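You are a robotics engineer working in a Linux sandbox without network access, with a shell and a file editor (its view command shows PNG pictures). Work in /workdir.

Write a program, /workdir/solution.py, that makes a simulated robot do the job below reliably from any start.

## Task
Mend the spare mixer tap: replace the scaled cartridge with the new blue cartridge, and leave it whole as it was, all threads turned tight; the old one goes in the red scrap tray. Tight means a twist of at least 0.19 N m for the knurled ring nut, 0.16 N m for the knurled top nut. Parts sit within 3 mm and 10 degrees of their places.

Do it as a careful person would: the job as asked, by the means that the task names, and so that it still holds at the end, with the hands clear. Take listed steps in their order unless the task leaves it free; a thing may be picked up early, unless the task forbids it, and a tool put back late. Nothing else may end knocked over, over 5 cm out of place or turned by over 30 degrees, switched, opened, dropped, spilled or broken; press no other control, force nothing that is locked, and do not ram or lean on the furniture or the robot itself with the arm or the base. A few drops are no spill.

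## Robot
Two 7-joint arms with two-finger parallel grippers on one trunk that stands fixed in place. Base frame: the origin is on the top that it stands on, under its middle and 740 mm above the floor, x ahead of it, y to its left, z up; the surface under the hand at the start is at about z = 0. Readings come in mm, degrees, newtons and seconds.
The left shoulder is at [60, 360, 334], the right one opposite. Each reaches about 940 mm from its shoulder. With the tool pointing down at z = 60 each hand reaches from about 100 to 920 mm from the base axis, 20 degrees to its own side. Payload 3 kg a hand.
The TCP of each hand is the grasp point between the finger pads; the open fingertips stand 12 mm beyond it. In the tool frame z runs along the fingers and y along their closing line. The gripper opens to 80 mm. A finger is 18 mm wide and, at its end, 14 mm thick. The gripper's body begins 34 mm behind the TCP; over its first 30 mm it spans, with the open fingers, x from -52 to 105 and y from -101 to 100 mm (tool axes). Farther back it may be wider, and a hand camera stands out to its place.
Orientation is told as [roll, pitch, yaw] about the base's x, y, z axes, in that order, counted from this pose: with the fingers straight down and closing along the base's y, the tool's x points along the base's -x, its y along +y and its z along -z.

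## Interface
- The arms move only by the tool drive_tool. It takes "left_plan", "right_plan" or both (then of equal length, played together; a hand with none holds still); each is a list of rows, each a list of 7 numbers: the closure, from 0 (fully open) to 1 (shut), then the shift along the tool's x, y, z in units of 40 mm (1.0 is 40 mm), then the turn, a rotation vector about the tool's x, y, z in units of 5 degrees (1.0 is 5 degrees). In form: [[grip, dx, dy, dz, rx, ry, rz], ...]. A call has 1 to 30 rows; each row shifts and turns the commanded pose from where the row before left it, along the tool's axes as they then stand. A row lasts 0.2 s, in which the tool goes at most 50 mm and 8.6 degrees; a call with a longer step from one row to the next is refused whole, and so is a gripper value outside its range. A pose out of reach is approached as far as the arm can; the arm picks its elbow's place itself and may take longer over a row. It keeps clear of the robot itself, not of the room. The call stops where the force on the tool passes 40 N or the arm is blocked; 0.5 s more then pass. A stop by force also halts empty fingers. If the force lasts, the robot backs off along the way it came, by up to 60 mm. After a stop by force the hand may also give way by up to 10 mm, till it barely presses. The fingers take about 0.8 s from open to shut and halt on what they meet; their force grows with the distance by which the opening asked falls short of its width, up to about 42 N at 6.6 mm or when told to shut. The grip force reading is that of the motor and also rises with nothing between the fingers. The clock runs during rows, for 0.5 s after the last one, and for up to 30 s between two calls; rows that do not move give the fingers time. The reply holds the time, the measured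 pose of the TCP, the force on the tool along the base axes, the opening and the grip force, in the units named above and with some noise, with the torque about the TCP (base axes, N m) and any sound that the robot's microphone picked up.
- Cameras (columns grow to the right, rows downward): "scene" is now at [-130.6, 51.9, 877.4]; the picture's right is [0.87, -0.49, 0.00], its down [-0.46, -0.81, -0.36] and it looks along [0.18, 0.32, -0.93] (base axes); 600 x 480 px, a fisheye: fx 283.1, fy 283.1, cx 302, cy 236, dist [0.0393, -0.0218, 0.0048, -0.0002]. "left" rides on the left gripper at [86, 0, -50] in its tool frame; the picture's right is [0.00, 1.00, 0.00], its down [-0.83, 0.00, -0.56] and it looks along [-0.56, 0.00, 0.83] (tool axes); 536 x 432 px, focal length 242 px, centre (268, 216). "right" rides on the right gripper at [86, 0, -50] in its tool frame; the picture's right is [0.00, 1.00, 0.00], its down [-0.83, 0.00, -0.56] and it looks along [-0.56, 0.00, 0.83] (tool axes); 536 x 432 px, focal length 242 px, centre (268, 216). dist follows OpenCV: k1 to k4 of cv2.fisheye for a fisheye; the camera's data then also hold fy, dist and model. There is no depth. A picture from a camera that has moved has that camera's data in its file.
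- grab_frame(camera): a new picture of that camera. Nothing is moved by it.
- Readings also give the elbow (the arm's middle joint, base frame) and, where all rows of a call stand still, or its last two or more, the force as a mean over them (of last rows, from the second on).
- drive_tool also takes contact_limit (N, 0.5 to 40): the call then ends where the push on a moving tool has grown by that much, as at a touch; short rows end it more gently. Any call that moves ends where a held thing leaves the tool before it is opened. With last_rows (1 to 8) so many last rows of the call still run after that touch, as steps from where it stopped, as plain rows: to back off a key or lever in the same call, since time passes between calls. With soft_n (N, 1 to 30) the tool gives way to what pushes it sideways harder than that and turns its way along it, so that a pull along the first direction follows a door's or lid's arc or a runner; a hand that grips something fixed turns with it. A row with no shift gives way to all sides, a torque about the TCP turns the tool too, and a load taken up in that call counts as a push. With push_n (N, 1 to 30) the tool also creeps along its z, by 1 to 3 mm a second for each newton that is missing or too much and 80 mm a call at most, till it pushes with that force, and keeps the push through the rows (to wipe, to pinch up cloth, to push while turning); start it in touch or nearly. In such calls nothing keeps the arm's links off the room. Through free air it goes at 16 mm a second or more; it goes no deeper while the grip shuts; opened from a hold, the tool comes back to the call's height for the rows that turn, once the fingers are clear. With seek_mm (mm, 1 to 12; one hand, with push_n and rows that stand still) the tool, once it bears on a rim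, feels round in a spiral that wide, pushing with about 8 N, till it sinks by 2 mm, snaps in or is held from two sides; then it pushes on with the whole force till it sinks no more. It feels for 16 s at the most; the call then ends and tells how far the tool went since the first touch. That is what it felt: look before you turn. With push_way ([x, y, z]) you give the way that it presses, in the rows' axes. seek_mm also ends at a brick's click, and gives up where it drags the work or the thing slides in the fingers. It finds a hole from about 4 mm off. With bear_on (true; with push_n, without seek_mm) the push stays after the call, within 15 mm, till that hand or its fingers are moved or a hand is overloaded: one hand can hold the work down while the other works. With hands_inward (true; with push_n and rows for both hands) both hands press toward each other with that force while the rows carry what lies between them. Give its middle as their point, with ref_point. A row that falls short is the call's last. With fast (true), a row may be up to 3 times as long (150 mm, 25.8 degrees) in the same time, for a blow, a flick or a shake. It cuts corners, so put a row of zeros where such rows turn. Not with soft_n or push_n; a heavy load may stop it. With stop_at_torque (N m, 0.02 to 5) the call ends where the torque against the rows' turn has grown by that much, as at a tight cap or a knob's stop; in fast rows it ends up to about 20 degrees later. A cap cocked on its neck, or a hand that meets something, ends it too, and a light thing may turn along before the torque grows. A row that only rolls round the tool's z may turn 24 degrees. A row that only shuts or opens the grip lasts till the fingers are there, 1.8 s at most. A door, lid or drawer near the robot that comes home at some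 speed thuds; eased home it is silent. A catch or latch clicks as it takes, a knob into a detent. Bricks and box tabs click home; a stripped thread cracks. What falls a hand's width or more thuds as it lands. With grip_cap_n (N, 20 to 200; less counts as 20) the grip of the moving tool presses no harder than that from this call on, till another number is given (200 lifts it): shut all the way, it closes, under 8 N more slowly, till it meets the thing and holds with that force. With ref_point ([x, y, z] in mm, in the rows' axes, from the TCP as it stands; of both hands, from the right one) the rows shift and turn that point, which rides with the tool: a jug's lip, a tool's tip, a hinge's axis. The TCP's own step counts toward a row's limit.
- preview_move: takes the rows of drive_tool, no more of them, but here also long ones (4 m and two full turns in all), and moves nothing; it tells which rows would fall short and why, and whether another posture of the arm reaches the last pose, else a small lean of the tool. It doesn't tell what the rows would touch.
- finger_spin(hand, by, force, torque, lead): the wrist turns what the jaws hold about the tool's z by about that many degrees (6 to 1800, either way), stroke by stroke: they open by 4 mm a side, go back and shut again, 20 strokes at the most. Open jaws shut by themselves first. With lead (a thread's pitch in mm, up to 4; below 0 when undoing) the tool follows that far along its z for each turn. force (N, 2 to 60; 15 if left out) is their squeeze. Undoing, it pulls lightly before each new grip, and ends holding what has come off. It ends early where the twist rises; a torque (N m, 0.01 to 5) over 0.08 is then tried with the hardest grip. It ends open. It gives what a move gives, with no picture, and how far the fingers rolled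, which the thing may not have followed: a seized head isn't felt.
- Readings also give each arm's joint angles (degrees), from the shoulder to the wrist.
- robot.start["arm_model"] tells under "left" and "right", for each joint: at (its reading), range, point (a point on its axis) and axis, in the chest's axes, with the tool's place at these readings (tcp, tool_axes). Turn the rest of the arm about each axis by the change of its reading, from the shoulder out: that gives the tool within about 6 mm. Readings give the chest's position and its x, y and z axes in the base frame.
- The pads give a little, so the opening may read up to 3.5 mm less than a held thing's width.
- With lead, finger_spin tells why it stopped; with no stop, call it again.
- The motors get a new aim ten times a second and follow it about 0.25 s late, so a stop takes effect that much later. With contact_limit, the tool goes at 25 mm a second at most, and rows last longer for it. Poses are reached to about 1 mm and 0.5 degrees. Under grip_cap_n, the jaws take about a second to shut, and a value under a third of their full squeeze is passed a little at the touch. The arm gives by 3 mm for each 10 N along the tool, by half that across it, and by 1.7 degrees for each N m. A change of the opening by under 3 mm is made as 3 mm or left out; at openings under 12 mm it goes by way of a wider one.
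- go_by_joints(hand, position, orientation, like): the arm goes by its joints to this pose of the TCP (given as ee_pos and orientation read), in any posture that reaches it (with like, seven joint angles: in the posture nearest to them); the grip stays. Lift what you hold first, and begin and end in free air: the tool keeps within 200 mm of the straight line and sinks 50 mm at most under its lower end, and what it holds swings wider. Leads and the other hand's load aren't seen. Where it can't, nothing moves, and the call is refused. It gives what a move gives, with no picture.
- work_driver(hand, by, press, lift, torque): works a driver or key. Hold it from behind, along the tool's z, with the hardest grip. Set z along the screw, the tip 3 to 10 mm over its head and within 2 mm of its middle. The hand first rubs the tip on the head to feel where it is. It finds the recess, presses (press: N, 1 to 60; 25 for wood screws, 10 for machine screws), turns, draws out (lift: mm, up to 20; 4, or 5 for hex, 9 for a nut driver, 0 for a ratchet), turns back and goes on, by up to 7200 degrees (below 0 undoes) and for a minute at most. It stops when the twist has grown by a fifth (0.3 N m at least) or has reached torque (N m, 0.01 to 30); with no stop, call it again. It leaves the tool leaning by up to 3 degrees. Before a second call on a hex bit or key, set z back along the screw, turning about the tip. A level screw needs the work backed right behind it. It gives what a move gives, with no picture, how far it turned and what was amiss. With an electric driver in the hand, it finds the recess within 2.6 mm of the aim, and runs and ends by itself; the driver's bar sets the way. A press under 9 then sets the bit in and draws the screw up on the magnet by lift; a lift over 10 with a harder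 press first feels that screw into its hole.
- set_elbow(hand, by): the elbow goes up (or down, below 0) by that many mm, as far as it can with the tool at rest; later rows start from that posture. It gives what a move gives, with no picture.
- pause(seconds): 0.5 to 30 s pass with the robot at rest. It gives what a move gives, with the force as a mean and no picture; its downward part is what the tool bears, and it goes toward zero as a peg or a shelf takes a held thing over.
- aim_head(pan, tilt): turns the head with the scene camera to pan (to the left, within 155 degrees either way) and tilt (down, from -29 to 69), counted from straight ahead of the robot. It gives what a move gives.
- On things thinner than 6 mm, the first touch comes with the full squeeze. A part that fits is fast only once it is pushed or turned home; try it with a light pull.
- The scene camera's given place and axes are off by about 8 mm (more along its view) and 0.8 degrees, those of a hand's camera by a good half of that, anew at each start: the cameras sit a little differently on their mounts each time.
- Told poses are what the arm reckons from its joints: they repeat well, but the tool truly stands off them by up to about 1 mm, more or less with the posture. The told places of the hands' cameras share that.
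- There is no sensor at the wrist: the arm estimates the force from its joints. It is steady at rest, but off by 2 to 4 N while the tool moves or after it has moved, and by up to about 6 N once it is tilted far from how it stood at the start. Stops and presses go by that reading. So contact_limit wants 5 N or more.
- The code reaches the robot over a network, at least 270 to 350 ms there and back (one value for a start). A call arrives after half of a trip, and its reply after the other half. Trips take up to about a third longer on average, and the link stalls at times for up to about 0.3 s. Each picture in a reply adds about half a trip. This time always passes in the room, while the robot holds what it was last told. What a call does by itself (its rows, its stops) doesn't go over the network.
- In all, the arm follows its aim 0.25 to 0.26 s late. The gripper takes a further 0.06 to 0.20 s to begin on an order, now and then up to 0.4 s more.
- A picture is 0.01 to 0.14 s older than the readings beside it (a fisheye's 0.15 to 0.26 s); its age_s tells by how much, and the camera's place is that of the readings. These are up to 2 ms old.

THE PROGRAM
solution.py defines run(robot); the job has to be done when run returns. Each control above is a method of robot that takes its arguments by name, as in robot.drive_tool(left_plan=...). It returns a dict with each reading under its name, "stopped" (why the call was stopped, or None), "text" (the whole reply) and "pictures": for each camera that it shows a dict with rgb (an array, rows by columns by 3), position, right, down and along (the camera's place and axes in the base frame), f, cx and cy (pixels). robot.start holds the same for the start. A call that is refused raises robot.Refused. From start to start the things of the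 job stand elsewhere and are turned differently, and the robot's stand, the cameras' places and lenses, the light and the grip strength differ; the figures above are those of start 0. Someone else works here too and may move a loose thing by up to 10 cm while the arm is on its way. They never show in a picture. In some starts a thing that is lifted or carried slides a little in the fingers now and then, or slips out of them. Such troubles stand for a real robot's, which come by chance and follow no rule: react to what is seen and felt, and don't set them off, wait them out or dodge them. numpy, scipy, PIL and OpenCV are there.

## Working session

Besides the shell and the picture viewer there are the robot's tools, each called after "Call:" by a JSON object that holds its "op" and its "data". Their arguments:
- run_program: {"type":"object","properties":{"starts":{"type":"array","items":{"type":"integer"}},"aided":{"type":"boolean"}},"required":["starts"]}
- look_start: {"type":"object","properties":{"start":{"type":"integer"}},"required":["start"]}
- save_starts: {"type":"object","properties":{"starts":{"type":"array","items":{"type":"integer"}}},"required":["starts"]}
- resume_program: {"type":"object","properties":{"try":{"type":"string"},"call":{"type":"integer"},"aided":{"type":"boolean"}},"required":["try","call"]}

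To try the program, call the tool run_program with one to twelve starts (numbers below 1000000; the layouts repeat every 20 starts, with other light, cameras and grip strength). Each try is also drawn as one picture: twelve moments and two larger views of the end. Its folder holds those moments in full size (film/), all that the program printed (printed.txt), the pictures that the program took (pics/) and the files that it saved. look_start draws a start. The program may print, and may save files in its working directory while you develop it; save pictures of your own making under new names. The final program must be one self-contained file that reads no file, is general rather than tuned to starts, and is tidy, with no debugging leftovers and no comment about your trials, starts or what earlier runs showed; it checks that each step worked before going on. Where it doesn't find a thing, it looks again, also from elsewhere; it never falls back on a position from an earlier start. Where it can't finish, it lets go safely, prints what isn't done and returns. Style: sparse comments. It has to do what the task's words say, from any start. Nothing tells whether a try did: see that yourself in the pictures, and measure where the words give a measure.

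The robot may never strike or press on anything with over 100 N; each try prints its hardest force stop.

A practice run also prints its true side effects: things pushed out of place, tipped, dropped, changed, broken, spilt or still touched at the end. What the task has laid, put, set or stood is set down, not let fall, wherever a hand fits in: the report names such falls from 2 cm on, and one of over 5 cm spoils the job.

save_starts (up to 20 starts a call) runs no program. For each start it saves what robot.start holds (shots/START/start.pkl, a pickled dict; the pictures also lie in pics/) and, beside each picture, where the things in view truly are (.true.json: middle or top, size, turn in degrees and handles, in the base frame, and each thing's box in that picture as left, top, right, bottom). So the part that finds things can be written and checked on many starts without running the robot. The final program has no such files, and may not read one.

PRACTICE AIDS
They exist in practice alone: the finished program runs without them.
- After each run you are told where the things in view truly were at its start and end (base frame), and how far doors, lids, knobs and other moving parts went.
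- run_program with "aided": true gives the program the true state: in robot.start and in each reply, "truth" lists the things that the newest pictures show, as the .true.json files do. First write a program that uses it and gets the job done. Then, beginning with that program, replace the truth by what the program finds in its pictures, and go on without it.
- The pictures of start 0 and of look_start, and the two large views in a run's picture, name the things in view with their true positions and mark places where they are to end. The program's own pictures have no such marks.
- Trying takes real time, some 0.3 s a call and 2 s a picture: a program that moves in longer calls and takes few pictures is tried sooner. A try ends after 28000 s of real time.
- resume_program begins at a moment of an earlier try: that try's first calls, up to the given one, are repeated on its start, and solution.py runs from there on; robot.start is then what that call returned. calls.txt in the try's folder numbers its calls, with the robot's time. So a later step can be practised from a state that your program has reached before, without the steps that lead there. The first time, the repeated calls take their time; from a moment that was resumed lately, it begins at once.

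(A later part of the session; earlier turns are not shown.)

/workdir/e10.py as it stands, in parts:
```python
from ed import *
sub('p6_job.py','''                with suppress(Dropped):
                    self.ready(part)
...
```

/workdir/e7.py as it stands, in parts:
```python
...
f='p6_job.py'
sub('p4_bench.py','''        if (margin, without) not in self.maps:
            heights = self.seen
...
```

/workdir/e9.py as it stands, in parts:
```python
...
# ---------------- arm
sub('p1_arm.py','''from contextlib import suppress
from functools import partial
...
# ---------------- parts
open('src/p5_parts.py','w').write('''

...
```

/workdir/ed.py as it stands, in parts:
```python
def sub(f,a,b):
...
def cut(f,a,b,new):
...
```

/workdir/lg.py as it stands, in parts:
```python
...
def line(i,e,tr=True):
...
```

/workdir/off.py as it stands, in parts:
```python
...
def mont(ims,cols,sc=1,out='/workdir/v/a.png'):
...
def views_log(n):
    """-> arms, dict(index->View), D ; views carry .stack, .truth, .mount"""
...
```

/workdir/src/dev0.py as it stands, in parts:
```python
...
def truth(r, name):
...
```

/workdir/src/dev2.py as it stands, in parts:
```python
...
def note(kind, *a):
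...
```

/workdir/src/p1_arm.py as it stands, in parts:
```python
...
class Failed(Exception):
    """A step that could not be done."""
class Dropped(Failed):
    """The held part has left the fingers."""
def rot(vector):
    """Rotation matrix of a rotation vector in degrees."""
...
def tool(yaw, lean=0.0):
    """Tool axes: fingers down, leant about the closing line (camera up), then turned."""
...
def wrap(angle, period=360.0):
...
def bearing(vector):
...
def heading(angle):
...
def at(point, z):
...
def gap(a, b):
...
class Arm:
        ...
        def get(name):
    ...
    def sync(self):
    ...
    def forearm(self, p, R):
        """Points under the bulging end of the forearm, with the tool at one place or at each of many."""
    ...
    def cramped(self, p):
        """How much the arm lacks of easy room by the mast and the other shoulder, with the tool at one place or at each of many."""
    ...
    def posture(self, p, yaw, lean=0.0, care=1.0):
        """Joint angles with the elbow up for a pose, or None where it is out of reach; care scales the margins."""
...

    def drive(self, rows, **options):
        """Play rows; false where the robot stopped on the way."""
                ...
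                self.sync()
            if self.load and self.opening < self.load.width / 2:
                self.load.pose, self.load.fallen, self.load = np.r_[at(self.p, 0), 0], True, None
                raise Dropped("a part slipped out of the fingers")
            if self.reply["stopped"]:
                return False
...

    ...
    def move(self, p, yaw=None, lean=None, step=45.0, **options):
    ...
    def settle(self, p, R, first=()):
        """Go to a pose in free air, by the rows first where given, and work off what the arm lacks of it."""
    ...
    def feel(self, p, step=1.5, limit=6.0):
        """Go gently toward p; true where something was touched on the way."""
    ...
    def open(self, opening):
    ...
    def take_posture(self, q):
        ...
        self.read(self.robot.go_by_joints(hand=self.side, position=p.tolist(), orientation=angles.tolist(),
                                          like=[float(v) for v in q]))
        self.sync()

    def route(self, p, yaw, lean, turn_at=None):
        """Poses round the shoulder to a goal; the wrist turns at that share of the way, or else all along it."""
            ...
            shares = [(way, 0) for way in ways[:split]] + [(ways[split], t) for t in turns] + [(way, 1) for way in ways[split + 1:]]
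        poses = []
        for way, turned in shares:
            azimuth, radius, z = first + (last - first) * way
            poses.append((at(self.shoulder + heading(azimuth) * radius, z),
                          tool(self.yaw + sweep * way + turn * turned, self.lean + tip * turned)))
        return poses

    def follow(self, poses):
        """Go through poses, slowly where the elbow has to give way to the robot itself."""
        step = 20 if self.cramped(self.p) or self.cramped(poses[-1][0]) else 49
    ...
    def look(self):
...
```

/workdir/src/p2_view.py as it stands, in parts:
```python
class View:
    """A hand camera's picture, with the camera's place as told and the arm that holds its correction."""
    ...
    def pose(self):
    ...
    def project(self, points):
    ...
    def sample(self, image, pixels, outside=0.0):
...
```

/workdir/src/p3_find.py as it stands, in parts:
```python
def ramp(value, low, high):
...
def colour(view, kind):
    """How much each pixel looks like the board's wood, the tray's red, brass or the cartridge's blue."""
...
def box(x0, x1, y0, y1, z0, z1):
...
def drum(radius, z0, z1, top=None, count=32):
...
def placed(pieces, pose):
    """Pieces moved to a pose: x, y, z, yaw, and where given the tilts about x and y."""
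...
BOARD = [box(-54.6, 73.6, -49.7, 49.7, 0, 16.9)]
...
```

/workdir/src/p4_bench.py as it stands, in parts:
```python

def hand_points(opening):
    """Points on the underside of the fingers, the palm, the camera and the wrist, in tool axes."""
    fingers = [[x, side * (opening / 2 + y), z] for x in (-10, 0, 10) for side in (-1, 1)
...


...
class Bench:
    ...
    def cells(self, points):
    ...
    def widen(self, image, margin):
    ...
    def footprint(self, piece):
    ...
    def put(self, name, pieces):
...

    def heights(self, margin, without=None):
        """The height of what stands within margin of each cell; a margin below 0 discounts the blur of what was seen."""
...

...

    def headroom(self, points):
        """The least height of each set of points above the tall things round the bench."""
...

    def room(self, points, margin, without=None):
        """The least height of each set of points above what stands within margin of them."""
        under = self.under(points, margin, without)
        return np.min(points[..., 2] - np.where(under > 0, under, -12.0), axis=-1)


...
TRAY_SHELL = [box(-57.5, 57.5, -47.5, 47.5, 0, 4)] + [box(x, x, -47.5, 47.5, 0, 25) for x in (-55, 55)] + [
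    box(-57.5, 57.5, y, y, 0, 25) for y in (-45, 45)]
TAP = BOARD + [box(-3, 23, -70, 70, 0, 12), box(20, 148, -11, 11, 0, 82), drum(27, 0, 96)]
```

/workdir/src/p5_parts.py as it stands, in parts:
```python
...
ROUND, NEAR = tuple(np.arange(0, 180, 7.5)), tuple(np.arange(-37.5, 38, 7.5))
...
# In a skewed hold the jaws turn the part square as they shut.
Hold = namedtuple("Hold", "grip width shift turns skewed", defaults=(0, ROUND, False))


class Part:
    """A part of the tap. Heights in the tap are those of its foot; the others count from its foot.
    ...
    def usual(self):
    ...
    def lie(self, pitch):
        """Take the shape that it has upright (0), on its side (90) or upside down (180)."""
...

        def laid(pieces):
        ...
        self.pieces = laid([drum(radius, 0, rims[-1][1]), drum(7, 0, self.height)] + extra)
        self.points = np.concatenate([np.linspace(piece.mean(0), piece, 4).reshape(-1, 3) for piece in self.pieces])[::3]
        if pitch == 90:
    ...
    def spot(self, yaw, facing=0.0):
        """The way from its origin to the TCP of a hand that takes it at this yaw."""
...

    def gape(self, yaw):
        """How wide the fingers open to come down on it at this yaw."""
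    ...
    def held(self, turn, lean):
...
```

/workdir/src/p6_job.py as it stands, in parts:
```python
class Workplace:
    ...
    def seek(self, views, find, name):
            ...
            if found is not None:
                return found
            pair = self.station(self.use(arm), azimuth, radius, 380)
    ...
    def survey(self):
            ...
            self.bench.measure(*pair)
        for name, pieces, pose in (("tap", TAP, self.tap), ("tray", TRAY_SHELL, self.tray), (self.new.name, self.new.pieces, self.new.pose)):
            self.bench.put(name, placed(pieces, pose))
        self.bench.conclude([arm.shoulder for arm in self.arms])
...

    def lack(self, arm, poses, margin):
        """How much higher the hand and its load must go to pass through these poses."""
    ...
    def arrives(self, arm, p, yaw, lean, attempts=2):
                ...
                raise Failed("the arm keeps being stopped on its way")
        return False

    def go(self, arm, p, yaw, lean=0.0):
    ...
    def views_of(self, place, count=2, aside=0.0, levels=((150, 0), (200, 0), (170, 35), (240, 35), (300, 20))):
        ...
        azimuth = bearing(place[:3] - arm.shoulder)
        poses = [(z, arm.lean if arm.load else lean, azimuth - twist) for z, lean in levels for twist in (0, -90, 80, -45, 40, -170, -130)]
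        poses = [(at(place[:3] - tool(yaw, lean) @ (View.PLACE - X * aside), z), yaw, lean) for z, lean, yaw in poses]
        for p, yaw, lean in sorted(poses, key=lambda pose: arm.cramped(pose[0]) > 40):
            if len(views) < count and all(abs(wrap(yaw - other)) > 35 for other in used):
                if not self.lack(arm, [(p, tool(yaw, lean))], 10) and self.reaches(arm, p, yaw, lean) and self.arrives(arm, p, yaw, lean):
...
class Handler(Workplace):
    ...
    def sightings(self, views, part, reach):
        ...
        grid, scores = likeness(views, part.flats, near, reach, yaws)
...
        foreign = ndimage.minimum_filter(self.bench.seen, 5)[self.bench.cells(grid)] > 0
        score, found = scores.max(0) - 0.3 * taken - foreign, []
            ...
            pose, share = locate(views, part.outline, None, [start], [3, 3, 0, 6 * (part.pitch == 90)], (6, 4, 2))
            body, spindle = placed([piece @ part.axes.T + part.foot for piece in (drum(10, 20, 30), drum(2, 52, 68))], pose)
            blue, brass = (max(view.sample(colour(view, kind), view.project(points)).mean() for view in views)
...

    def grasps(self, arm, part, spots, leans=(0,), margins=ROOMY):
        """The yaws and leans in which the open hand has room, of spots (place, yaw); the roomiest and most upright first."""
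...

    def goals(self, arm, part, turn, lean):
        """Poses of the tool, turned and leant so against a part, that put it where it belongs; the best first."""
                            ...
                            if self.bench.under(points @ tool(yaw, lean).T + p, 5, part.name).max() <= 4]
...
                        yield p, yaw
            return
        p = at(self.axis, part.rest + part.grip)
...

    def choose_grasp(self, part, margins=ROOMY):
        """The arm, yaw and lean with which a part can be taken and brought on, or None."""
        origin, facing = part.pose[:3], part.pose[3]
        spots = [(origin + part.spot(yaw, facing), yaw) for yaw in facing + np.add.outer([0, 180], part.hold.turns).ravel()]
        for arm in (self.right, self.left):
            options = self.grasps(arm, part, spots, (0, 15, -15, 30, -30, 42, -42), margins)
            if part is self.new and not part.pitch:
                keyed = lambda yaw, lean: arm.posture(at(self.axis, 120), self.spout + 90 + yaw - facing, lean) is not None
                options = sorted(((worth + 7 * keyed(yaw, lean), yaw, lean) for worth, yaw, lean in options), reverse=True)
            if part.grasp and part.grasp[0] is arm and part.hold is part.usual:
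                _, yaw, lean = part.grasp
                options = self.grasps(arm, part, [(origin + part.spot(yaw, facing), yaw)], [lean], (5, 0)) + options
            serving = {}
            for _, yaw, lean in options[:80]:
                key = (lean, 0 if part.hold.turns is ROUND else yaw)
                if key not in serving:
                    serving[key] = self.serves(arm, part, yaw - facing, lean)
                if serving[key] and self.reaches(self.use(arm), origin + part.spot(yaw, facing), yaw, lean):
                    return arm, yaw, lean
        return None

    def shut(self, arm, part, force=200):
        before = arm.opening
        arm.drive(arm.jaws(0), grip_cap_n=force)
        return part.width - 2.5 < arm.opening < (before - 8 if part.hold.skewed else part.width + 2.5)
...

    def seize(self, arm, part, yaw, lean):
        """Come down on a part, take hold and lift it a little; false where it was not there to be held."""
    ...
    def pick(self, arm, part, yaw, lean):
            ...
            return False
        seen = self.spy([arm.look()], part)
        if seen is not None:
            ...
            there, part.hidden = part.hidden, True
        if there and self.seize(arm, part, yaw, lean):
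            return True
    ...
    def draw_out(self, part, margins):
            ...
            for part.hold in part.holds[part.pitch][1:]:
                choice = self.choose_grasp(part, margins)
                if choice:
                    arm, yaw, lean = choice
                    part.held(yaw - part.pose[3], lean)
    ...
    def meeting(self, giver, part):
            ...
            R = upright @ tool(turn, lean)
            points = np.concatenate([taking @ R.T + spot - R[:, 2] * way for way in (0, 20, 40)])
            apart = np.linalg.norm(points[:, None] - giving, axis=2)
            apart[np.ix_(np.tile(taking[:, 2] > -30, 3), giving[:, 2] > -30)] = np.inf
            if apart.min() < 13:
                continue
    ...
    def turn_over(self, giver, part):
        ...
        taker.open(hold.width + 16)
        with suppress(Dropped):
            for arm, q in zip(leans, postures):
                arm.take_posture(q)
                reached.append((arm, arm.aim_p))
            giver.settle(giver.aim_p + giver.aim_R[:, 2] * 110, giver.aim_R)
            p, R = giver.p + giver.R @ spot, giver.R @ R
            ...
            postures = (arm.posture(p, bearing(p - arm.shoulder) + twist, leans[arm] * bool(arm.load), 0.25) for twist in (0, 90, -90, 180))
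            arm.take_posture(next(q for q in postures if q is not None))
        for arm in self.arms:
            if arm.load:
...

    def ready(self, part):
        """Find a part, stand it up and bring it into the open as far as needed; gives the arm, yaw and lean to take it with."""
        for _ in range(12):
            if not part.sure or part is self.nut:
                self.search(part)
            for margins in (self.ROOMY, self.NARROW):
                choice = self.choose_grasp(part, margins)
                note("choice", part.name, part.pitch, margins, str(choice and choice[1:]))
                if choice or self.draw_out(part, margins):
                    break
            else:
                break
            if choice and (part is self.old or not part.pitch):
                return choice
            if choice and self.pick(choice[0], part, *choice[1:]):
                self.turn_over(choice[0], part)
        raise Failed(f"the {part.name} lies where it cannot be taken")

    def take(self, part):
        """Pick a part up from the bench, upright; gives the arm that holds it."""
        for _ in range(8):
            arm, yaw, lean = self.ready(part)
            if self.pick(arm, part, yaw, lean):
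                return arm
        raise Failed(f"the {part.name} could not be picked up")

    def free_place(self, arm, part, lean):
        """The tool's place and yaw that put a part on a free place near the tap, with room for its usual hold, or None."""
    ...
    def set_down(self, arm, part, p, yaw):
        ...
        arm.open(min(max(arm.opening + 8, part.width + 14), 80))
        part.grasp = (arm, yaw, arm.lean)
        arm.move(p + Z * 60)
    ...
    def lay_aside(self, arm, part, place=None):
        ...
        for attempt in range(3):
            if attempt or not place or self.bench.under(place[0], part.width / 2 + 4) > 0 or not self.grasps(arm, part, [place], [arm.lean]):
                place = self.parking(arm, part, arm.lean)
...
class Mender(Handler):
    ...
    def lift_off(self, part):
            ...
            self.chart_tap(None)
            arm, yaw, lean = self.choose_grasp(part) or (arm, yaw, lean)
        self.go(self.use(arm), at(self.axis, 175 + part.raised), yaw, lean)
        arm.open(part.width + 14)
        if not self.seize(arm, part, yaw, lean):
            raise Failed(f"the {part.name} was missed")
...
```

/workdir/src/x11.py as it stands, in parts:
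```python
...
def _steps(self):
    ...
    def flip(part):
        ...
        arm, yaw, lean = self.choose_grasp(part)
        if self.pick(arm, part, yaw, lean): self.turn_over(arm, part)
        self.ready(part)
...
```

View /workdir/v/a.png

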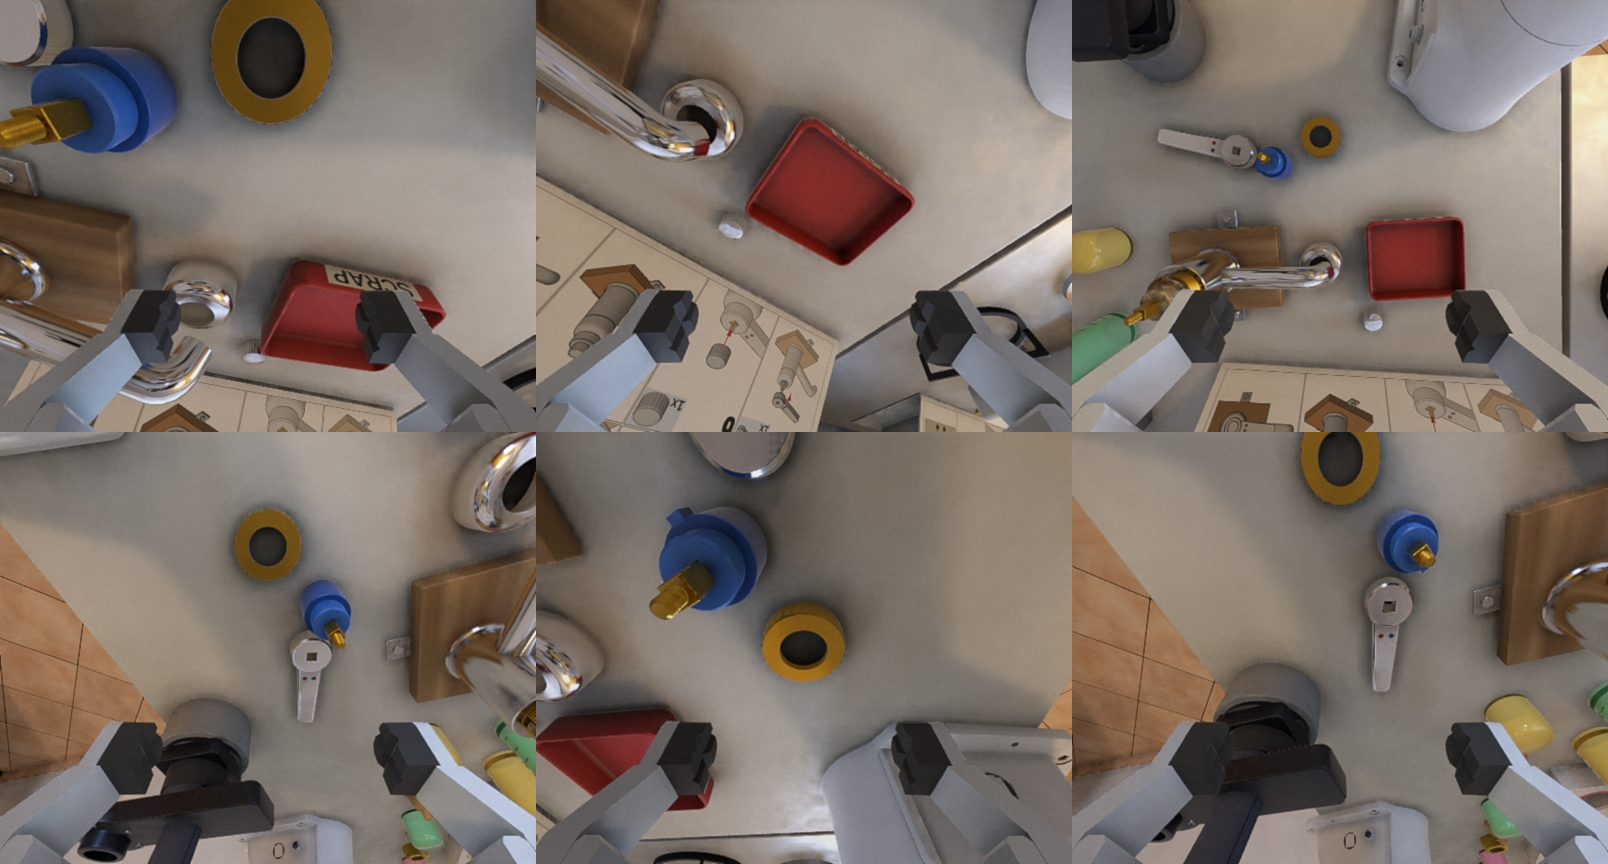

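```bash
cd /workdir; cat > t38.py <<'E'
from off import *
ims=[]
for run in ('041_start141','041_start142','041_start143','039_start109','039_start96','039_start100','039_start105'):
    A,V,D=views_log(run); tap=D['state']['tap']; c=[]
    for i,v in V.items():
        loc=(v.pose[0]-at(tap,0))@rot(Z*tap[3]); px=v.project(placed([np.array([[135,0,50.],[75,0,50]])],tap)[0])
        el=np.degrees(np.arctan2(loc[2]-55,abs(loc[1])))
        if (px>30).all() and (px<v.size-30).all() and (v.sample(v.clear,px)>.9).all() and np.linalg.norm(loc-[120,0,55])<260: c.append((el,i))
    for el,i in sorted(c)[:1]:
        v=V[i]; v.arm.mount=v.mount; sc=5; im=cv2.resize(v.rgb,None,fx=sc,fy=sc,interpolation=cv2.INTER_CUBIC)
        P=lambda x,z:tuple(((v.project(placed([np.array([[x,0,z]],float)],tap)[0])[0]+.5)*sc-.5).astype(int).tolist())
        for z in (30,40,50,60,70,80):
            cv2.line(im,P(30,z),P(160,z),(0,255,0) if z!=50 else (255,0,0),1)
        for x in (60,80,100,120,140): cv2.line(im,P(x,30),P(x,80),(0,255,0) if x!=100 else (255,0,0),1)
        ims.append(cv2.getRectSubPix(im,(900,700),tuple(map(float,P(110,55))))); print(run,i,round(el))
mont(ims[:6],3,0.6)
E
python3 t38.py
```

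```text
041_start141 310 37
041_start142 381 44
041_start143 214 18
039_start109 243 26
039_start96 222 37
039_start100 511 -30
039_start105 360 20
```

View /workdir/v/a.png

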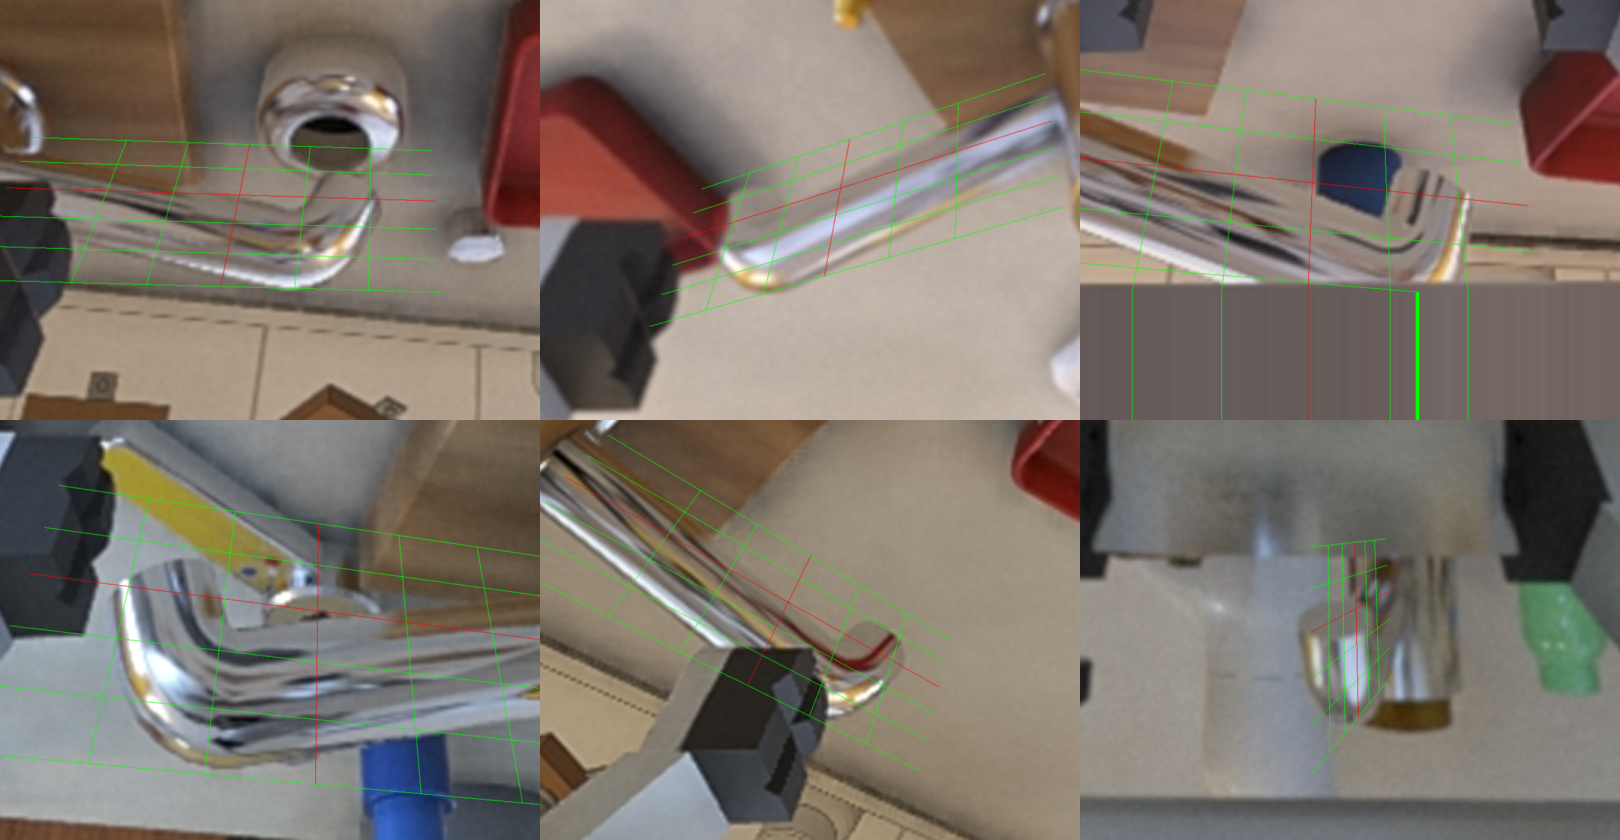

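```bash
cd /workdir; python3 lg.py 041_start143 449 461 | cut -c1-230; cat > t39.py <<'E'
from off import *
from multiprocessing import Pool
TN={'knurled top nut':(12,12.6,7.5),'chrome dome':(25.7,20.3,13.5),'knurled ring nut':(23.2,15,7.5),'loose chrome lever':(18.5,14.3,8),'scaled cartridge':(17.3,33,36),'blue cartridge':(17.3,33,36)}
def f(run):
    A,V,D=views_log(run); out=[]
    for i,v in V.items():
        if 'search' not in v.stack and 'pick' not in v.stack and 'set_down' not in v.stack: continue
        v.arm.mount=v.mount; B=colour(v,'brass'); U=colour(v,'blue')
        for n,(r,z,h) in TN.items():
            t=v.truth.get(n)
            if not t or t['centre'][2]>45 or t['tilt']>10 and t['tilt']<170: continue
            c=at(t['centre'],t['centre'][2]-h)
            if 'lever' in n: c-=heading(t['yaw']+180)*40
            px=v.project(c+drum(.85*r,z,z)*[1,1,t['tilt']<90])
            if v.sample(v.clear,px).min()<.9 or gap(c,v.pose[0])>130: continue
            out.append((n,t['tilt']>90,v.sample(B,px).mean(),v.sample(U,px).mean(),v.sample(B,v.project(c+drum(2,52,68))).mean(),run))
    return out
if __name__=='__main__':
    runs=[os.path.basename(d) for d in sorted(glob.glob('runs/038_*')+glob.glob('runs/039_*')+glob.glob('runs/041_*'))]
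    with Pool(2) as p: R=sum(p.map(f,runs),[])
    np.set_printoptions(precision=2,suppress=True)
    for n in TN:
        for fl in (False,True):
            M=np.array([r[2:5] for r in R if r[0]==n and r[1]==fl])
            if len(M): print(n,fl,len(M),*[np.percentile(M[:,k],[0,3,10,50,90,97,100]) for k in range(3 if 'cartr' in n else 2)])
E
python3 t39.py
```

```text
449 733s r lever/ready:lever/draw_out:lever/pick:lever/seize:lever/settle [129.1  18.6  13.8] y-171 w55.4 F[1 1 2] T-0.05 
450 734s r lever/ready:lever/draw_out:lever/pick:lever/seize:lever/settle [129.6  17.6  13.8] y-171 w55.4 F[2 1 1] T-0.01 
451 736s r r/ready:lever/draw_out:lever/pick:lever/seize:lever/shut:lever [129.5  17.6  13.8] y-171 w21.6 F[1 1 1] T0.00 
452 LOOK er/draw_out:lever/pick:lever/seize:lever/hold:lever/note:lever new[396 190  36]y136t0 lev[136  18   7]y10t177 dome[282  45 103]y-90t0 nut[160  -7   8]y-36t0 tray[282 285  13]y-90t0
453 738s r er/ready:lever/draw_out:lever/pick:lever/seize:lever/feel/move [129.9  17.4  39.1] y-171 w21.6 F[ 2  2 -1] T-0.09 
454 prev /ready:lever/draw_out:lever/lay_aside:lever/arrives/course/can ok
455 745s r ever/ready:lever/draw_out:lever/lay_aside:lever/arrives/follow [160.2  90.5 132.6] y1 w21.2 F[1 1 0] T0.07 
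456 748s r draw_out:lever/lay_aside:lever/arrives/straighten/take_posture [153.9 106.7 173.1] y0 w0.0 F[2 1 0] T0.07 STOP heard: thud | stopped (right hand): the held thing left the tool; the commanded pose is now the measured one
457 750s r ever/ready:lever/draw_out:lever/lay_aside:lever/arrives/follow [159.6  90.8  74.5] y-0 w0.0 F[0 1 1] T-0.06 
458 752s r job:lever/_try:lever/move [159.8  89.8 200.6] y-0 w0.0 F[1 2 1] T-0.08 
459 753s r withdraw/open [159.4  90.  200.7] y-0 w11.9 F[1 2 1] T-0.10 
460 754s r withdraw/move [159.3  89.6 220.4] y-0 w11.9 F[2 0 0] T-0.09 
knurled top nut False 184 [0.   0.   0.   0.   0.   0.   0.23] [0.   0.   0.   0.   0.   0.   0.16]
knurled top nut True 29 [0.   0.   0.   0.   0.07 0.09 0.09] [0. 0. 0. 0. 0. 0. 0.]
chrome dome False 103 [0.   0.   0.   0.   0.04 0.07 0.08] [0.   0.   0.   0.   0.   0.01 0.05]
chrome dome True 37 [0. 0. 0. 0. 0. 0. 0.] [0.   0.   0.   0.   0.   0.   0.07]
knurled ring nut False 109 [0.47 0.47 0.74 1.   1.   1.   1.  ] [0. 0. 0. 0. 0. 0. 0.]
knurled ring nut True 39 [0.59 0.62 0.65 0.77 0.99 1.   1.  ] [0. 0. 0. 0. 0. 0. 0.]
loose chrome lever False 151 [0.   0.   0.   0.   0.   0.   0.05] [0.   0.   0.   0.   0.   0.   0.07]
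loose chrome lever True 13 [0. 0. 0. 0. 0. 0. 0.] [0. 0. 0. 0. 0. 0. 0.]
scaled cartridge False 55 [0.   0.   0.   0.12 0.14 0.15 0.16] [0. 0. 0. 0. 0. 0. 0.] [0.45 0.5  0.5  0.97 1.   1.   1.  ]
blue cartridge False 220 [0.   0.   0.   0.03 0.12 0.13 0.16] [0.05 0.55 0.71 0.85 1.   1.   1.  ] [0.26 0.39 0.5  0.79 1.   1.   1.  ]
```

```bash
cd /workdir; cat > e11.py <<'E'
from ed import *
# drop check after joint moves too
sub('p1_arm.py','''            if self.load and self.opening < self.load.width / 2:
                self.load.pose, self.load.fallen, self.load = np.r_[at(self.p, 0), 0], True, None
                raise Dropped("a part slipped out of the fingers")
            if self.reply''','''            self.check_load()
            if self.reply''')
sub('p1_arm.py','''    def drive(self, rows, **options):''','''    def check_load(self):
        if self.load and self.opening < self.load.width / 2:
            self.load.pose, self.load.fallen, self.load = np.r_[at(self.p, 0), 0], True, None
            raise Dropped("a part slipped out of the fingers")

    def drive(self, rows, **options):''')
sub('p1_arm.py','''                                          like=[float(v) for v in q]))
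        self.sync()
''','''                                          like=[float(v) for v in q]))
        self.sync()
        self.check_load()
''')
# bench
cut('p4_bench.py','    def heights(self','    def headroom','''    def heights(self, margin, *without):
        """The height of what stands within margin of each cell; a margin below 0 discounts the blur of what was seen."""
        if (margin, without) not in self.maps:
            heights = self.seen if margin > 0 else np.maximum(-self.widen(-self.seen, -margin) - 10, 0)
            for name, pieces in self.things.items():
                for piece in pieces if name not in without else []:
                    heights = np.maximum(heights, self.footprint(piece) * np.float32(piece[:, 2].max()))
            self.maps[margin, without] = self.widen(heights, max(margin, 0))
        return self.maps[margin, without]

    def under(self, points, margin, *without):
        return self.heights(margin, *without)[self.cells(points)]

''')
sub('p4_bench.py','def room(self, points, margin, without=None):','def room(self, points, margin, *without):')
sub('p4_bench.py','under = self.under(points, margin, without)','under = self.under(points, margin, *without)')
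sub('p4_bench.py','TAP = BOARD + [box(-3, 23, -70, 70, 0, 12), box(20, 148, -11, 11, 0, 82), drum(27, 0, 96)]',
 'TAP = BOARD + [box(-3, 23, -70, 70, 0, 12), drum(27, 0, 96)]\nSPOUT = [box(25, 75, -10.5, 10.5, 45, 76), box(75, 146, -10.5, 10.5, 45, 82)]')
sub('p6_job.py','''        for name, pieces, pose in (("tap", TAP, self.tap), ("tray", TRAY_SHELL, self.tray), (self.new.name, self.new.pieces, self.new.pose)):
''','''        for name, pieces, pose in (("tap", TAP, self.tap), ("spout", SPOUT, self.tap), ("tray", TRAY_SHELL, self.tray),
                                   (self.new.name, self.new.pieces, self.new.pose)):
''')
sub('p6_job.py','''    def lack(self, arm, poses, margin):''','''    def by_spout(self, points, margin=0.0):
        """Which points lie under, in or over the spout."""
        local = (points - self.axis) @ rot(Z * self.spout)
        return (np.abs(local[..., 1]) < 10.5 + margin) & (local[..., 0] > 25) & (local[..., 0] < 144 + margin)

    def lack(self, arm, poses, margin):''')
cut('p6_job.py','        poses = [(z, arm.lean if arm.load','            if len(views) < count','''        poses = []
        for more, (z, lean), twist in product((0, 100), levels, (0, -90, 80, -45, 40, -170, -130)):
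            yaw, lean = azimuth - twist, arm.lean if arm.load else lean
            p = at(place[:3] - tool(yaw, lean) @ (View.PLACE - X * (aside + more)), z)
            sight = np.linspace(place[:3] + Z * 10, p + tool(yaw, lean) @ View.PLACE, 40)
            if not self.by_spout(sight[(sight[:, 2] > 45) & (sight[:, 2] < 82)], 8).any():
                poses.append((p, yaw, lean))
        for p, yaw, lean in sorted(poses, key=lambda pose: arm.cramped(pose[0]) > 40):
''')
sub('p5_parts.py','''np.linspace(piece.mean(0), piece, 4).reshape(-1, 3) for piece in self.pieces])[::3]''','''np.linspace(piece.mean(0), piece[::len(piece) // 25 + 1], 5).reshape(-1, 3) for piece in self.pieces])
        self.skin, self.spindle = laid([drum(0.85 * radius, shoulder, shoulder), drum(2, 52, 68)])''')
sub('p5_parts.py','''defaults=(0, ROUND, False))
''','''defaults=(0, ROUND, False))
# A hand that comes to a part under the spout goes down so far back from it, and in and out level.
Grasp = namedtuple("Grasp", "arm yaw lean back", defaults=(0,))
''')
sub('p6_job.py','''        taken = self.bench.under(grid, part.usual.width * 0.3, part.name) > self.floor(grid) + 3
''','''        taken = np.maximum(self.bench.under(grid, part.usual.width * 0.3, part.name, "spout") > self.floor(grid) + 3,
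                           0.5 * self.by_spout(np.dstack([grid, grid[..., 0] * 0])))
''')
cut('p6_job.py','            body, spindle = placed','        return found','''            blue, brass, spindle = (max(view.sample(colour(view, kind), view.project(placed([points], pose)[0])).mean() for view in views)
                                    for kind, points in (("blue", part.skin), ("brass", part.skin), ("brass", part.spindle)))
            share += 0.3 * ramp(spindle, 0.1, 0.4) * (part in (self.old, self.new)) - 0.5 * ((brass > 0.33) != (part is self.ring))
            if (blue > 0.3) == (part is self.new):
                found.append((share + score[i, j], pose, part.pitch))
''')
cut('p6_job.py','    def grasps(self','    def goals(self','''    def ways_out(self, part, yaw):
        """How far a part has to be drawn toward this bearing, or away from it, before it can be lifted past the spout."""
        points = placed([part.points], part.pose)[0]
        if not self.by_spout(points[points[:, 2] < 47]).any():
            return [0]
        ways = []
        for backs in (np.arange(0, 130, 5), -np.arange(0, 130, 5)):
            path = points + np.outer(backs, heading(yaw))[:, None]
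            overlaps = (self.bench.under(path, 0, part.name, "spout") > part.pose[2] + 4).sum(1)
            free = ~self.by_spout(path, 6).any(1) & (np.maximum.accumulate(overlaps) <= overlaps[0])
            ways += list(backs[free][:5:4])
        return ways

    def has_room(self, hand, way, part, margin):
        """Whether the hand, its points given at the grasp, can come down a way back from there and go in level."""
        bench, least = self.bench, 5 if margin > 0 else 1
        if bench.room(hand + way, margin, part.name) <= least or hand[FINGERS:, 2].min() < 4:
            return False
        low = (hand[:, 2] < 41) & (np.arange(len(hand)) < FINGERS)
        path = hand + np.linspace(0 * way, way, int(np.linalg.norm(way) / 10), False)[:, None]
        return all(min(bench.room(points[~low], margin, part.name), bench.room(points[low], margin, part.name, "spout")) > least
                   for points in path)

    def grasps(self, arm, part, spots, leans=(0,), margins=ROOMY):
        """The grasps in which the open hand has room, at spots (place, yaw, way back); each with its worth, the best first."""
        options = []
        for p, yaw, back in spots:
            if any(tried.arm is arm and abs(wrap(yaw - tried.yaw)) < 25 for tried in part.shunned):
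                continue
            points, way = hand_points(part.gape(yaw)), heading(yaw) * back
            skew = abs(wrap(yaw - part.pose[3], 180)) if part.hold.skewed and part.pose is not None else 0
            for lean in leans:
                hand = points @ tool(yaw, lean).T + p
                margin = next((margin for margin in margins if self.has_room(hand, way, part, margin)), None)
                if margin is None or self.bench.headroom(arm.forearm(p + way, tool(yaw, lean))) <= 5:
                    continue
                if arm.posture(p, yaw, lean) is not None and arm.posture(p + way + Z * 60, yaw, lean, 0.5) is not None:
                    effort = 0.5 * abs(lean) + 0.3 * skew + 0.1 * abs(back) + 0.02 * abs(wrap(yaw - bearing(p - arm.shoulder)))
                    options.append((margin - effort, Grasp(arm, yaw, lean, back)))
        return sorted(options, key=lambda option: -option[0])

''')
sub('p4_bench.py','''def hand_points(opening):''','''FINGERS = 30


def hand_points(opening):''')
sub('p4_bench.py','''"""Points on the underside of the fingers, the palm, the camera and the wrist, in tool axes."""''','''"""Points on the underside of the fingers (the first FINGERS), the palm, the camera and the wrist, in tool axes."""''')
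sub('p6_job.py','''                    for _, yaw, _ in self.grasps(arm, part, product([p], yaws), [lean], [margin])[:6]:
                        yield p, yaw
''','''                    for _, grasp in self.grasps(arm, part, product([p], yaws, [0]), [lean], [margin])[:6]:
                        yield p, grasp.yaw
''')
cut('p6_job.py','    def choose_grasp(self','    def shut(self','''    def choose_grasp(self, part, margins=ROOMY):
        """A grasp with which a part can be taken and brought on, or None."""
        facing = part.pose[3]
        spots = [(part.target(yaw), yaw, back) for yaw in facing + np.add.outer([0, 180], part.hold.turns).ravel()
                 for back in self.ways_out(part, yaw)]
        leans = [0, 15, -15, 30, -30, 42, -42] + [48] * any(back for _, _, back in spots)
        for arm in (self.right, self.left):
            options = self.grasps(arm, part, spots, leans, margins)
            if part is self.new and not part.pitch:
                keyed = lambda grasp: arm.posture(at(self.axis, 120), self.spout + 90 + grasp.yaw - facing, grasp.lean) is not None
                options.sort(key=lambda option: -option[0] - 7 * keyed(option[1]))
            if part.grasp and part.grasp.arm is arm and part.hold is part.usual:
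                options = self.grasps(arm, part, [(part.target(part.grasp.yaw), part.grasp.yaw, 0)], [part.grasp.lean], (5, 0)) + options
            serving = {}
            for _, grasp in options[:80]:
                _, yaw, lean, back = grasp
                key = (lean, 0 if part.hold.turns is ROUND else yaw)
                if key not in serving:
                    serving[key] = self.serves(arm, part, yaw - facing, lean)
                if serving[key] and self.reaches(self.use(arm), part.target(yaw) + heading(yaw) * back, yaw, lean):
                    return grasp
        return None

''')
sub('p5_parts.py','''    def gape(self, yaw):''','''    def target(self, yaw):
        return self.pose[:3] + self.spot(yaw, self.pose[3])

    def gape(self, yaw):''')
cut('p6_job.py','    def seize(self','        seen = self.spy([arm.look()], part)','''    def seize(self, part, grasp):
        """Come down on a part, take hold and lift it a little; false where that did not work."""
        arm, yaw, lean, back = grasp
        tips = 12 * np.cos(np.radians(lean)) + 9 * np.sin(np.radians(abs(lean)))
        p, way = part.target(yaw) + Z * max(tips + 2 - part.grip, 0), heading(yaw) * back
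        pose, above = part.pose, arm.aim_p
        if arm.feel(p + way + Z * 3, 5, 9) or back and arm.feel(p + Z * 3, 4, 9):
            part.shunned.append(grasp)
        else:
            arm.settle(p, tool(yaw, lean))
            if self.shut(arm, part):
                self.hold(arm, part, pose)
                if not any(arm.feel(goal, 5, 25) for goal in [p + Z * 4, p + way + Z * 4] * bool(back) + [p + way + Z * 25]):
                    return True
                arm.move(at(arm.aim_p, p[2]))
                part.shunned.append(grasp)
                self.mark(part, pose)
            arm.open(min(max(arm.opening, part.width) + 16, 80))
        arm.move(at(above, arm.aim_p[2]))
        arm.move(above)
        return False

    def pick(self, part, grasp):
        """Go over a part, see that it is still there, and take it; false where it is not."""
        arm, yaw, lean, back = grasp
        self.use(arm).open(part.gape(yaw))
        if not self.arrives(arm, part.target(yaw) + heading(yaw) * back + Z * 60, yaw, lean):
            part.shunned.append(grasp)
            return False
''')
sub('p6_job.py','if there and self.seize(arm, part, yaw, lean):','if there and self.seize(part, grasp):')
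cut('p6_job.py','''                choice = self.choose_grasp(part, margins)
                if choice:
                    arm, yaw, lean = choice''','            return False\n        finally','''                grasp = self.choose_grasp(part, margins)
                if grasp:
                    part.held(grasp.yaw - part.pose[3], grasp.lean)
                    place = self.free_place(grasp.arm, part, grasp.lean)
                    note("draw_out", part.name, str((part.hold[:3], margins, grasp[1:], place)))
                    if place:
                        if self.pick(part, grasp):
                            self.lay_aside(grasp.arm, part, place)
                        part.sure, part.grasp = False, None
                        return True
''')
cut('p6_job.py','    def ready(self','    def free_place','''    def ready(self, part):
        """Find a part, stand it up and bring it into the open as far as needed; gives the grasp to take it with."""
        for _ in range(12):
            if not part.sure or part is self.nut:
                self.search(part)
            for margins in (self.ROOMY, self.NARROW):
                grasp = self.choose_grasp(part, margins)
                note("choice", part.name, part.pitch, margins, str(grasp and grasp[1:]))
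                if grasp or self.draw_out(part, margins):
                    break
            else:
                break
            if grasp and (part is self.old or not part.pitch):
                return grasp
            if grasp and self.pick(part, grasp):
                self.turn_over(grasp.arm, part)
        raise Failed(f"the {part.name} lies where it cannot be taken")

    def take(self, part):
        """Pick a part up from the bench, upright; gives the arm that holds it."""
        for _ in range(8):
            grasp = self.ready(part)
            if self.pick(part, grasp):
                return grasp.arm
        raise Failed(f"the {part.name} could not be picked up")

''')
sub('p6_job.py','part.grasp = (arm, yaw, arm.lean)','part.grasp = Grasp(arm, yaw, arm.lean)')
sub('p6_job.py','self.grasps(arm, part, [place], [arm.lean])','self.grasps(arm, part, [(*place, 0)], [arm.lean])')
sub('p6_job.py','arm, yaw, lean = self.choose_grasp(part) or (arm, yaw, lean)','arm, yaw, lean, _ = self.choose_grasp(part) or (arm, yaw, lean, 0)')
sub('p6_job.py','if not self.seize(arm, part, yaw, lean):','if not self.seize(part, Grasp(arm, yaw, lean)):')
sub('p6_job.py','''            apart[np.ix_(np.tile(taking[:, 2] > -30, 3), giving[:, 2] > -30)] = np.inf
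''','''            apart[:, :FINGERS, :FINGERS] = np.inf
''')
sub('p6_job.py','''            points = np.concatenate([taking @ R.T + spot - R[:, 2] * way for way in (0, 20, 40)])
            apart = np.linalg.norm(points[:, None] - giving, axis=2)
''','''            points = np.array([taking @ R.T + spot - R[:, 2] * way for way in (0, 20, 40)])
            apart = np.linalg.norm(points[:, :, None] - giving, axis=3)
''')
sub('p6_job.py','''            arm.take_posture(next(q for q in postures if q is not None))
''','''            with suppress(Dropped):
                arm.take_posture(next(q for q in postures if q is not None))
''')
sub('p6_job.py','''                arm.take_posture(q)
                reached.append((arm, arm.aim_p))
''','''                arm.take_posture(q)
                reached.append((arm, arm.aim_p))
''')
E
python3 e11.py; sed -i 's/arm, yaw, lean = self.choose_grasp(part)/g = self.choose_grasp(part)/; s/if self.pick(arm, part, yaw, lean): self.turn_over(arm, part)/if g and self.pick(part, g): self.turn_over(g.arm, part)/' src/x11.py; ./b.sh dev1.py dev2.py
cat > t40.py <<'E'
from t33 import *
import t33
def ld(k):
    m=load(k); m.bench.put('spout',placed(SPOUT,m.tap)); m.reaches=lambda arm,p,yaw,lean=0:gap(p,m.left.shoulder)>175; return m
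def can(m,part):
    for lv,margins in enumerate((m.ROOMY,m.NARROW)):
        for h,part.hold in enumerate(part.holds[part.pitch]):
            g=m.choose_grasp(part,margins)
            if g and h:
                part.held(g.yaw-part.pose[3],g.lean)
                if not m.free_place(g.arm,part,g.lean): g=None
            if g: part.hold=part.usual; return lv,h,g.lean,g.back
    part.hold=part.usual
def f(k):
    m=ld(k); rng=np.random.default_rng(k); out={}
    for key,part,pitch in (('nut',m.nut,180),('dome',m.dome,0),('ring',m.ring,0),('lever',m.lever,0),('lever180',m.lever,180),('old90',m.old,90),('new90',m.new,90)):
        home=part.pose; part.lie(pitch); res=[]
        for j in range(N):
            while True:
                pose=landing(m,part,rng,m.tray if home is None else home,part.pieces) if MODE=='drop' else landing(m,part,rng,m.axis+heading(m.spout)*200,part.pieces)
                cov=m.by_spout(placed([part.points],pose)[0]).any()
                if cov or MODE=='drop': break
            m.mark(part,pose); t=time.time(); r=can(m,part); res.append((r,cov,time.time()-t,k,((pose[:3]-m.axis)@rot(Z*m.spout)).round(),round(wrap(pose[3]-m.spout))))
        out[key]=res; part.lie(0); m.mark(part,home)
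    return out
def landing(m,part,rng,goal,pieces):
    while True:
        c=m.axis+(at(goal,0)-m.axis)*rng.uniform(0,1)+at(rng.normal(0,45,2),0); yaw=rng.uniform(0,360)
        pts=placed([part.points],np.r_[c,yaw])[0]; fl=m.floor(c); u=m.bench.under(pts,0,part.name,'spout')
        if u.max()<=fl+0.5 and (fl<17 or m.floor(pts).mean()>12) and not (m.by_spout(pts)&(pts[:,2]+fl>47)).any(): return np.r_[at(c,fl),yaw]
MODE=sys.argv[1] if len(sys.argv)>1 else 'drop'; N=int(sys.argv[2]) if len(sys.argv)>2 else 3
if __name__=='__main__':
    with Pool(2) as p: R=p.map(f,[0,1,2,3,4,5,6,7,8,9,10,11,13,14,15,16,17,18,19])
    pickle.dump(R,open(f'cov_{MODE}.pkl','wb'))
    from collections import Counter
    for key in R[0]:
        M=[x for r in R for x in r[key]]; print(key,'ok %.2f'%np.mean([x[0] is not None for x in M]),'cov',sum(x[1] for x in M),'covok',sum(x[1] and x[0] is not None for x in M),'t %.1f/%.1f'%(np.mean([x[2] for x in M]),max(x[2] for x in M)),dict(Counter(x[0][:2] for x in M if x[0])))
E
time OMP_NUM_THREADS=1 python3 t40.py drop 3
```

```text
1985 ../solution.py
nut ok 0.86 cov 4 covok 1 t 0.8/3.9 {(0, 0): 22, (1, 0): 19, (1, 1): 4, (1, 2): 1, (0, 1): 2, (0, 2): 1}
dome ok 0.82 cov 8 covok 1 t 0.6/3.4 {(0, 0): 33, (0, 2): 3, (1, 0): 7, (0, 1): 3, (1, 1): 1}
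ring ok 0.51 cov 17 covok 0 t 0.7/2.5 {(1, 0): 10, (0, 0): 15, (0, 2): 2, (1, 1): 2}
lever ok 0.79 cov 6 covok 0 t 0.9/2.5 {(0, 0): 23, (1, 2): 2, (1, 1): 1, (0, 1): 12, (0, 2): 4, (1, 0): 3}
lever180 ok 0.61 cov 7 covok 1 t 1.0/2.6 {(1, 2): 2, (0, 1): 15, (0, 2): 4, (0, 0): 11, (1, 1): 3}
old90 ok 0.37 cov 24 covok 3 t 0.8/2.1 {(0, 2): 6, (1, 3): 5, (0, 1): 3, (1, 2): 5, (0, 3): 2}
new90 ok 0.67 cov 12 covok 1 t 1.1/2.3 {(1, 0): 2, (0, 3): 3, (0, 2): 20, (0, 0): 5, (1, 1): 1, (1, 2): 3, (1, 3): 3, (0, 1): 1}
real	3m0.406s
user	5m39.939s
sys	0m1.712s
```

```bash
cd /workdir; python3 - <<'E'
import pickle,numpy as np
R=pickle.load(open('cov_drop.pkl','rb'))
for key in R[0]:
    M=[x for r in R for x in r[key]]
    print(key,' '.join(f"{'C' if x[1] else ''}{'+' if x[0] else ''}L{x[3]}:{x[4].astype(int).tolist()}".replace(' ','')+(f"y{x[5]}" if 'lever' in key or '90' in key else '') for x in M if x[0] is None or x[1]))
E
```

```text
nut CL2:[40,-2,17] CL5:[52,22,17] L5:[65,-91,0] L5:[56,-26,17] L6:[30,36,17] L11:[40,-31,17] CL13:[62,-5,17] C+L16:[155,-8,0] L17:[108,80,0]
dome CL1:[120,4,0] CL1:[149,-28,0] CL6:[68,25,17] L7:[-49,85,0] CL8:[131,-32,0] C+L8:[59,-33,17] CL9:[131,-19,0] CL11:[71,-3,17] L13:[-67,139,0] L15:[41,-39,17] CL19:[47,-31,17]
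ring CL0:[123,14,0] CL1:[147,28,0] L1:[137,-49,0] L2:[-55,98,0] L2:[-73,97,0] CL3:[62,23,17] CL4:[65,5,17] CL4:[56,3,17] CL5:[50,-30,17] L5:[64,-89,0] L6:[101,55,0] L7:[-62,95,0] CL8:[135,19,0] CL8:[148,-13,0] CL9:[109,-10,0] CL9:[144,-27,0] CL9:[142,-6,0] CL11:[64,9,17] L13:[-39,90,0] L13:[-31,90,0] CL14:[154,14,0] L14:[103,-36,0] CL15:[70,-13,17] CL15:[62,-33,17] L16:[91,97,0] CL16:[63,19,17] CL17:[63,3,17] L18:[42,-108,0]
lever L0:[149,-37,0]y-139 CL1:[57,21,17]y53 CL1:[48,13,17]y-52 CL2:[66,13,17]y-123 CL5:[58,-4,17]y84 L7:[-106,110,0]y-13 L7:[-145,158,0]y82 L7:[-50,112,0]y-175 CL8:[46,-30,17]y47 L9:[81,75,0]y-19 CL9:[40,31,17]y-42 L13:[67,29,17]y54
lever180 CL0:[58,51,17]y-86 L0:[51,-33,17]y9 L2:[-170,114,0]y12 L2:[-93,0,0]y-74 C+L3:[55,6,17]y-45 CL6:[71,-43,17]y120 L7:[12,105,0]y172 L7:[-47,38,17]y80 L7:[-107,90,0]y12 L8:[0,102,0]y-158 L8:[30,38,17]y157 CL9:[65,29,17]y-41 CL9:[32,49,17]y-48 L11:[-53,-102,0]y103 CL11:[69,2,17]y27 L13:[-172,105,0]y23 L13:[-155,129,0]y13 L13:[-101,148,0]y124 L14:[27,96,0]y-43 CL16:[51,3,17]y27 L18:[-96,-84,0]y-68 L19:[33,116,0]y-154 L19:[53,138,0]y-13
old90 L0:[49,54,17]y-162 CL1:[114,-65,0]y92 CL1:[126,20,0]y-34 L1:[359,112,0]y-49 CL2:[48,43,17]y-30 CL3:[105,-5,0]y-90 CL3:[124,37,0]y-112 L3:[239,95,0]y56 L4:[209,88,4]y-164 CL4:[124,-31,0]y-55 L5:[138,-38,0]y30 CL5:[147,-21,0]y159 C+L5:[32,52,17]y-62 C+L6:[117,-17,0]y2 L7:[102,101,0]y59 L8:[230,91,0]y97 CL9:[133,3,0]y-82 L9:[284,81,0]y147 CL9:[112,11,0]y-63 L10:[113,92,0]y92 L10:[204,13,4]y90 CL10:[103,17,0]y-57 C+L11:[67,53,17]y-113 CL11:[130,32,0]y124 CL11:[118,-2,0]y51 L13:[91,-50,0]y-109 CL13:[145,-12,0]y155 L13:[119,35,0]y90 CL14:[121,54,0]y-85 L15:[138,75,0]y44 CL15:[135,4,0]y123 L15:[46,-36,17]y-5 CL16:[139,24,0]y-133 CL16:[119,10,0]y-61 CL16:[88,55,0]y-57 L17:[91,-51,0]y-130 CL17:[135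,32,0]y-128 CL18:[148,10,4]y180 CL19:[132,-20,0]y134
new90 CL0:[118,-37,0]y115 CL0:[106,-1,0]y113 L1:[174,147,0]y39 CL2:[116,40,0]y-57 L3:[-45,-67,0]y-14 L3:[-38,-151,0]y118 CL5:[99,-28,0]y-82 L7:[-120,-28,0]y44 L7:[-92,-60,0]y99 CL9:[38,31,17]y134 CL10:[144,42,0]y-73 CL10:[123,31,0]y-90 L13:[70,79,0]y115 L13:[152,158,0]y-17 CL15:[47,25,17]y16 CL15:[109,2,0]y1 L16:[-56,-90,0]y-4 C+L16:[57,4,17]y-87 CL18:[75,-2,17]y123 CL19:[151,21,0]y69
```

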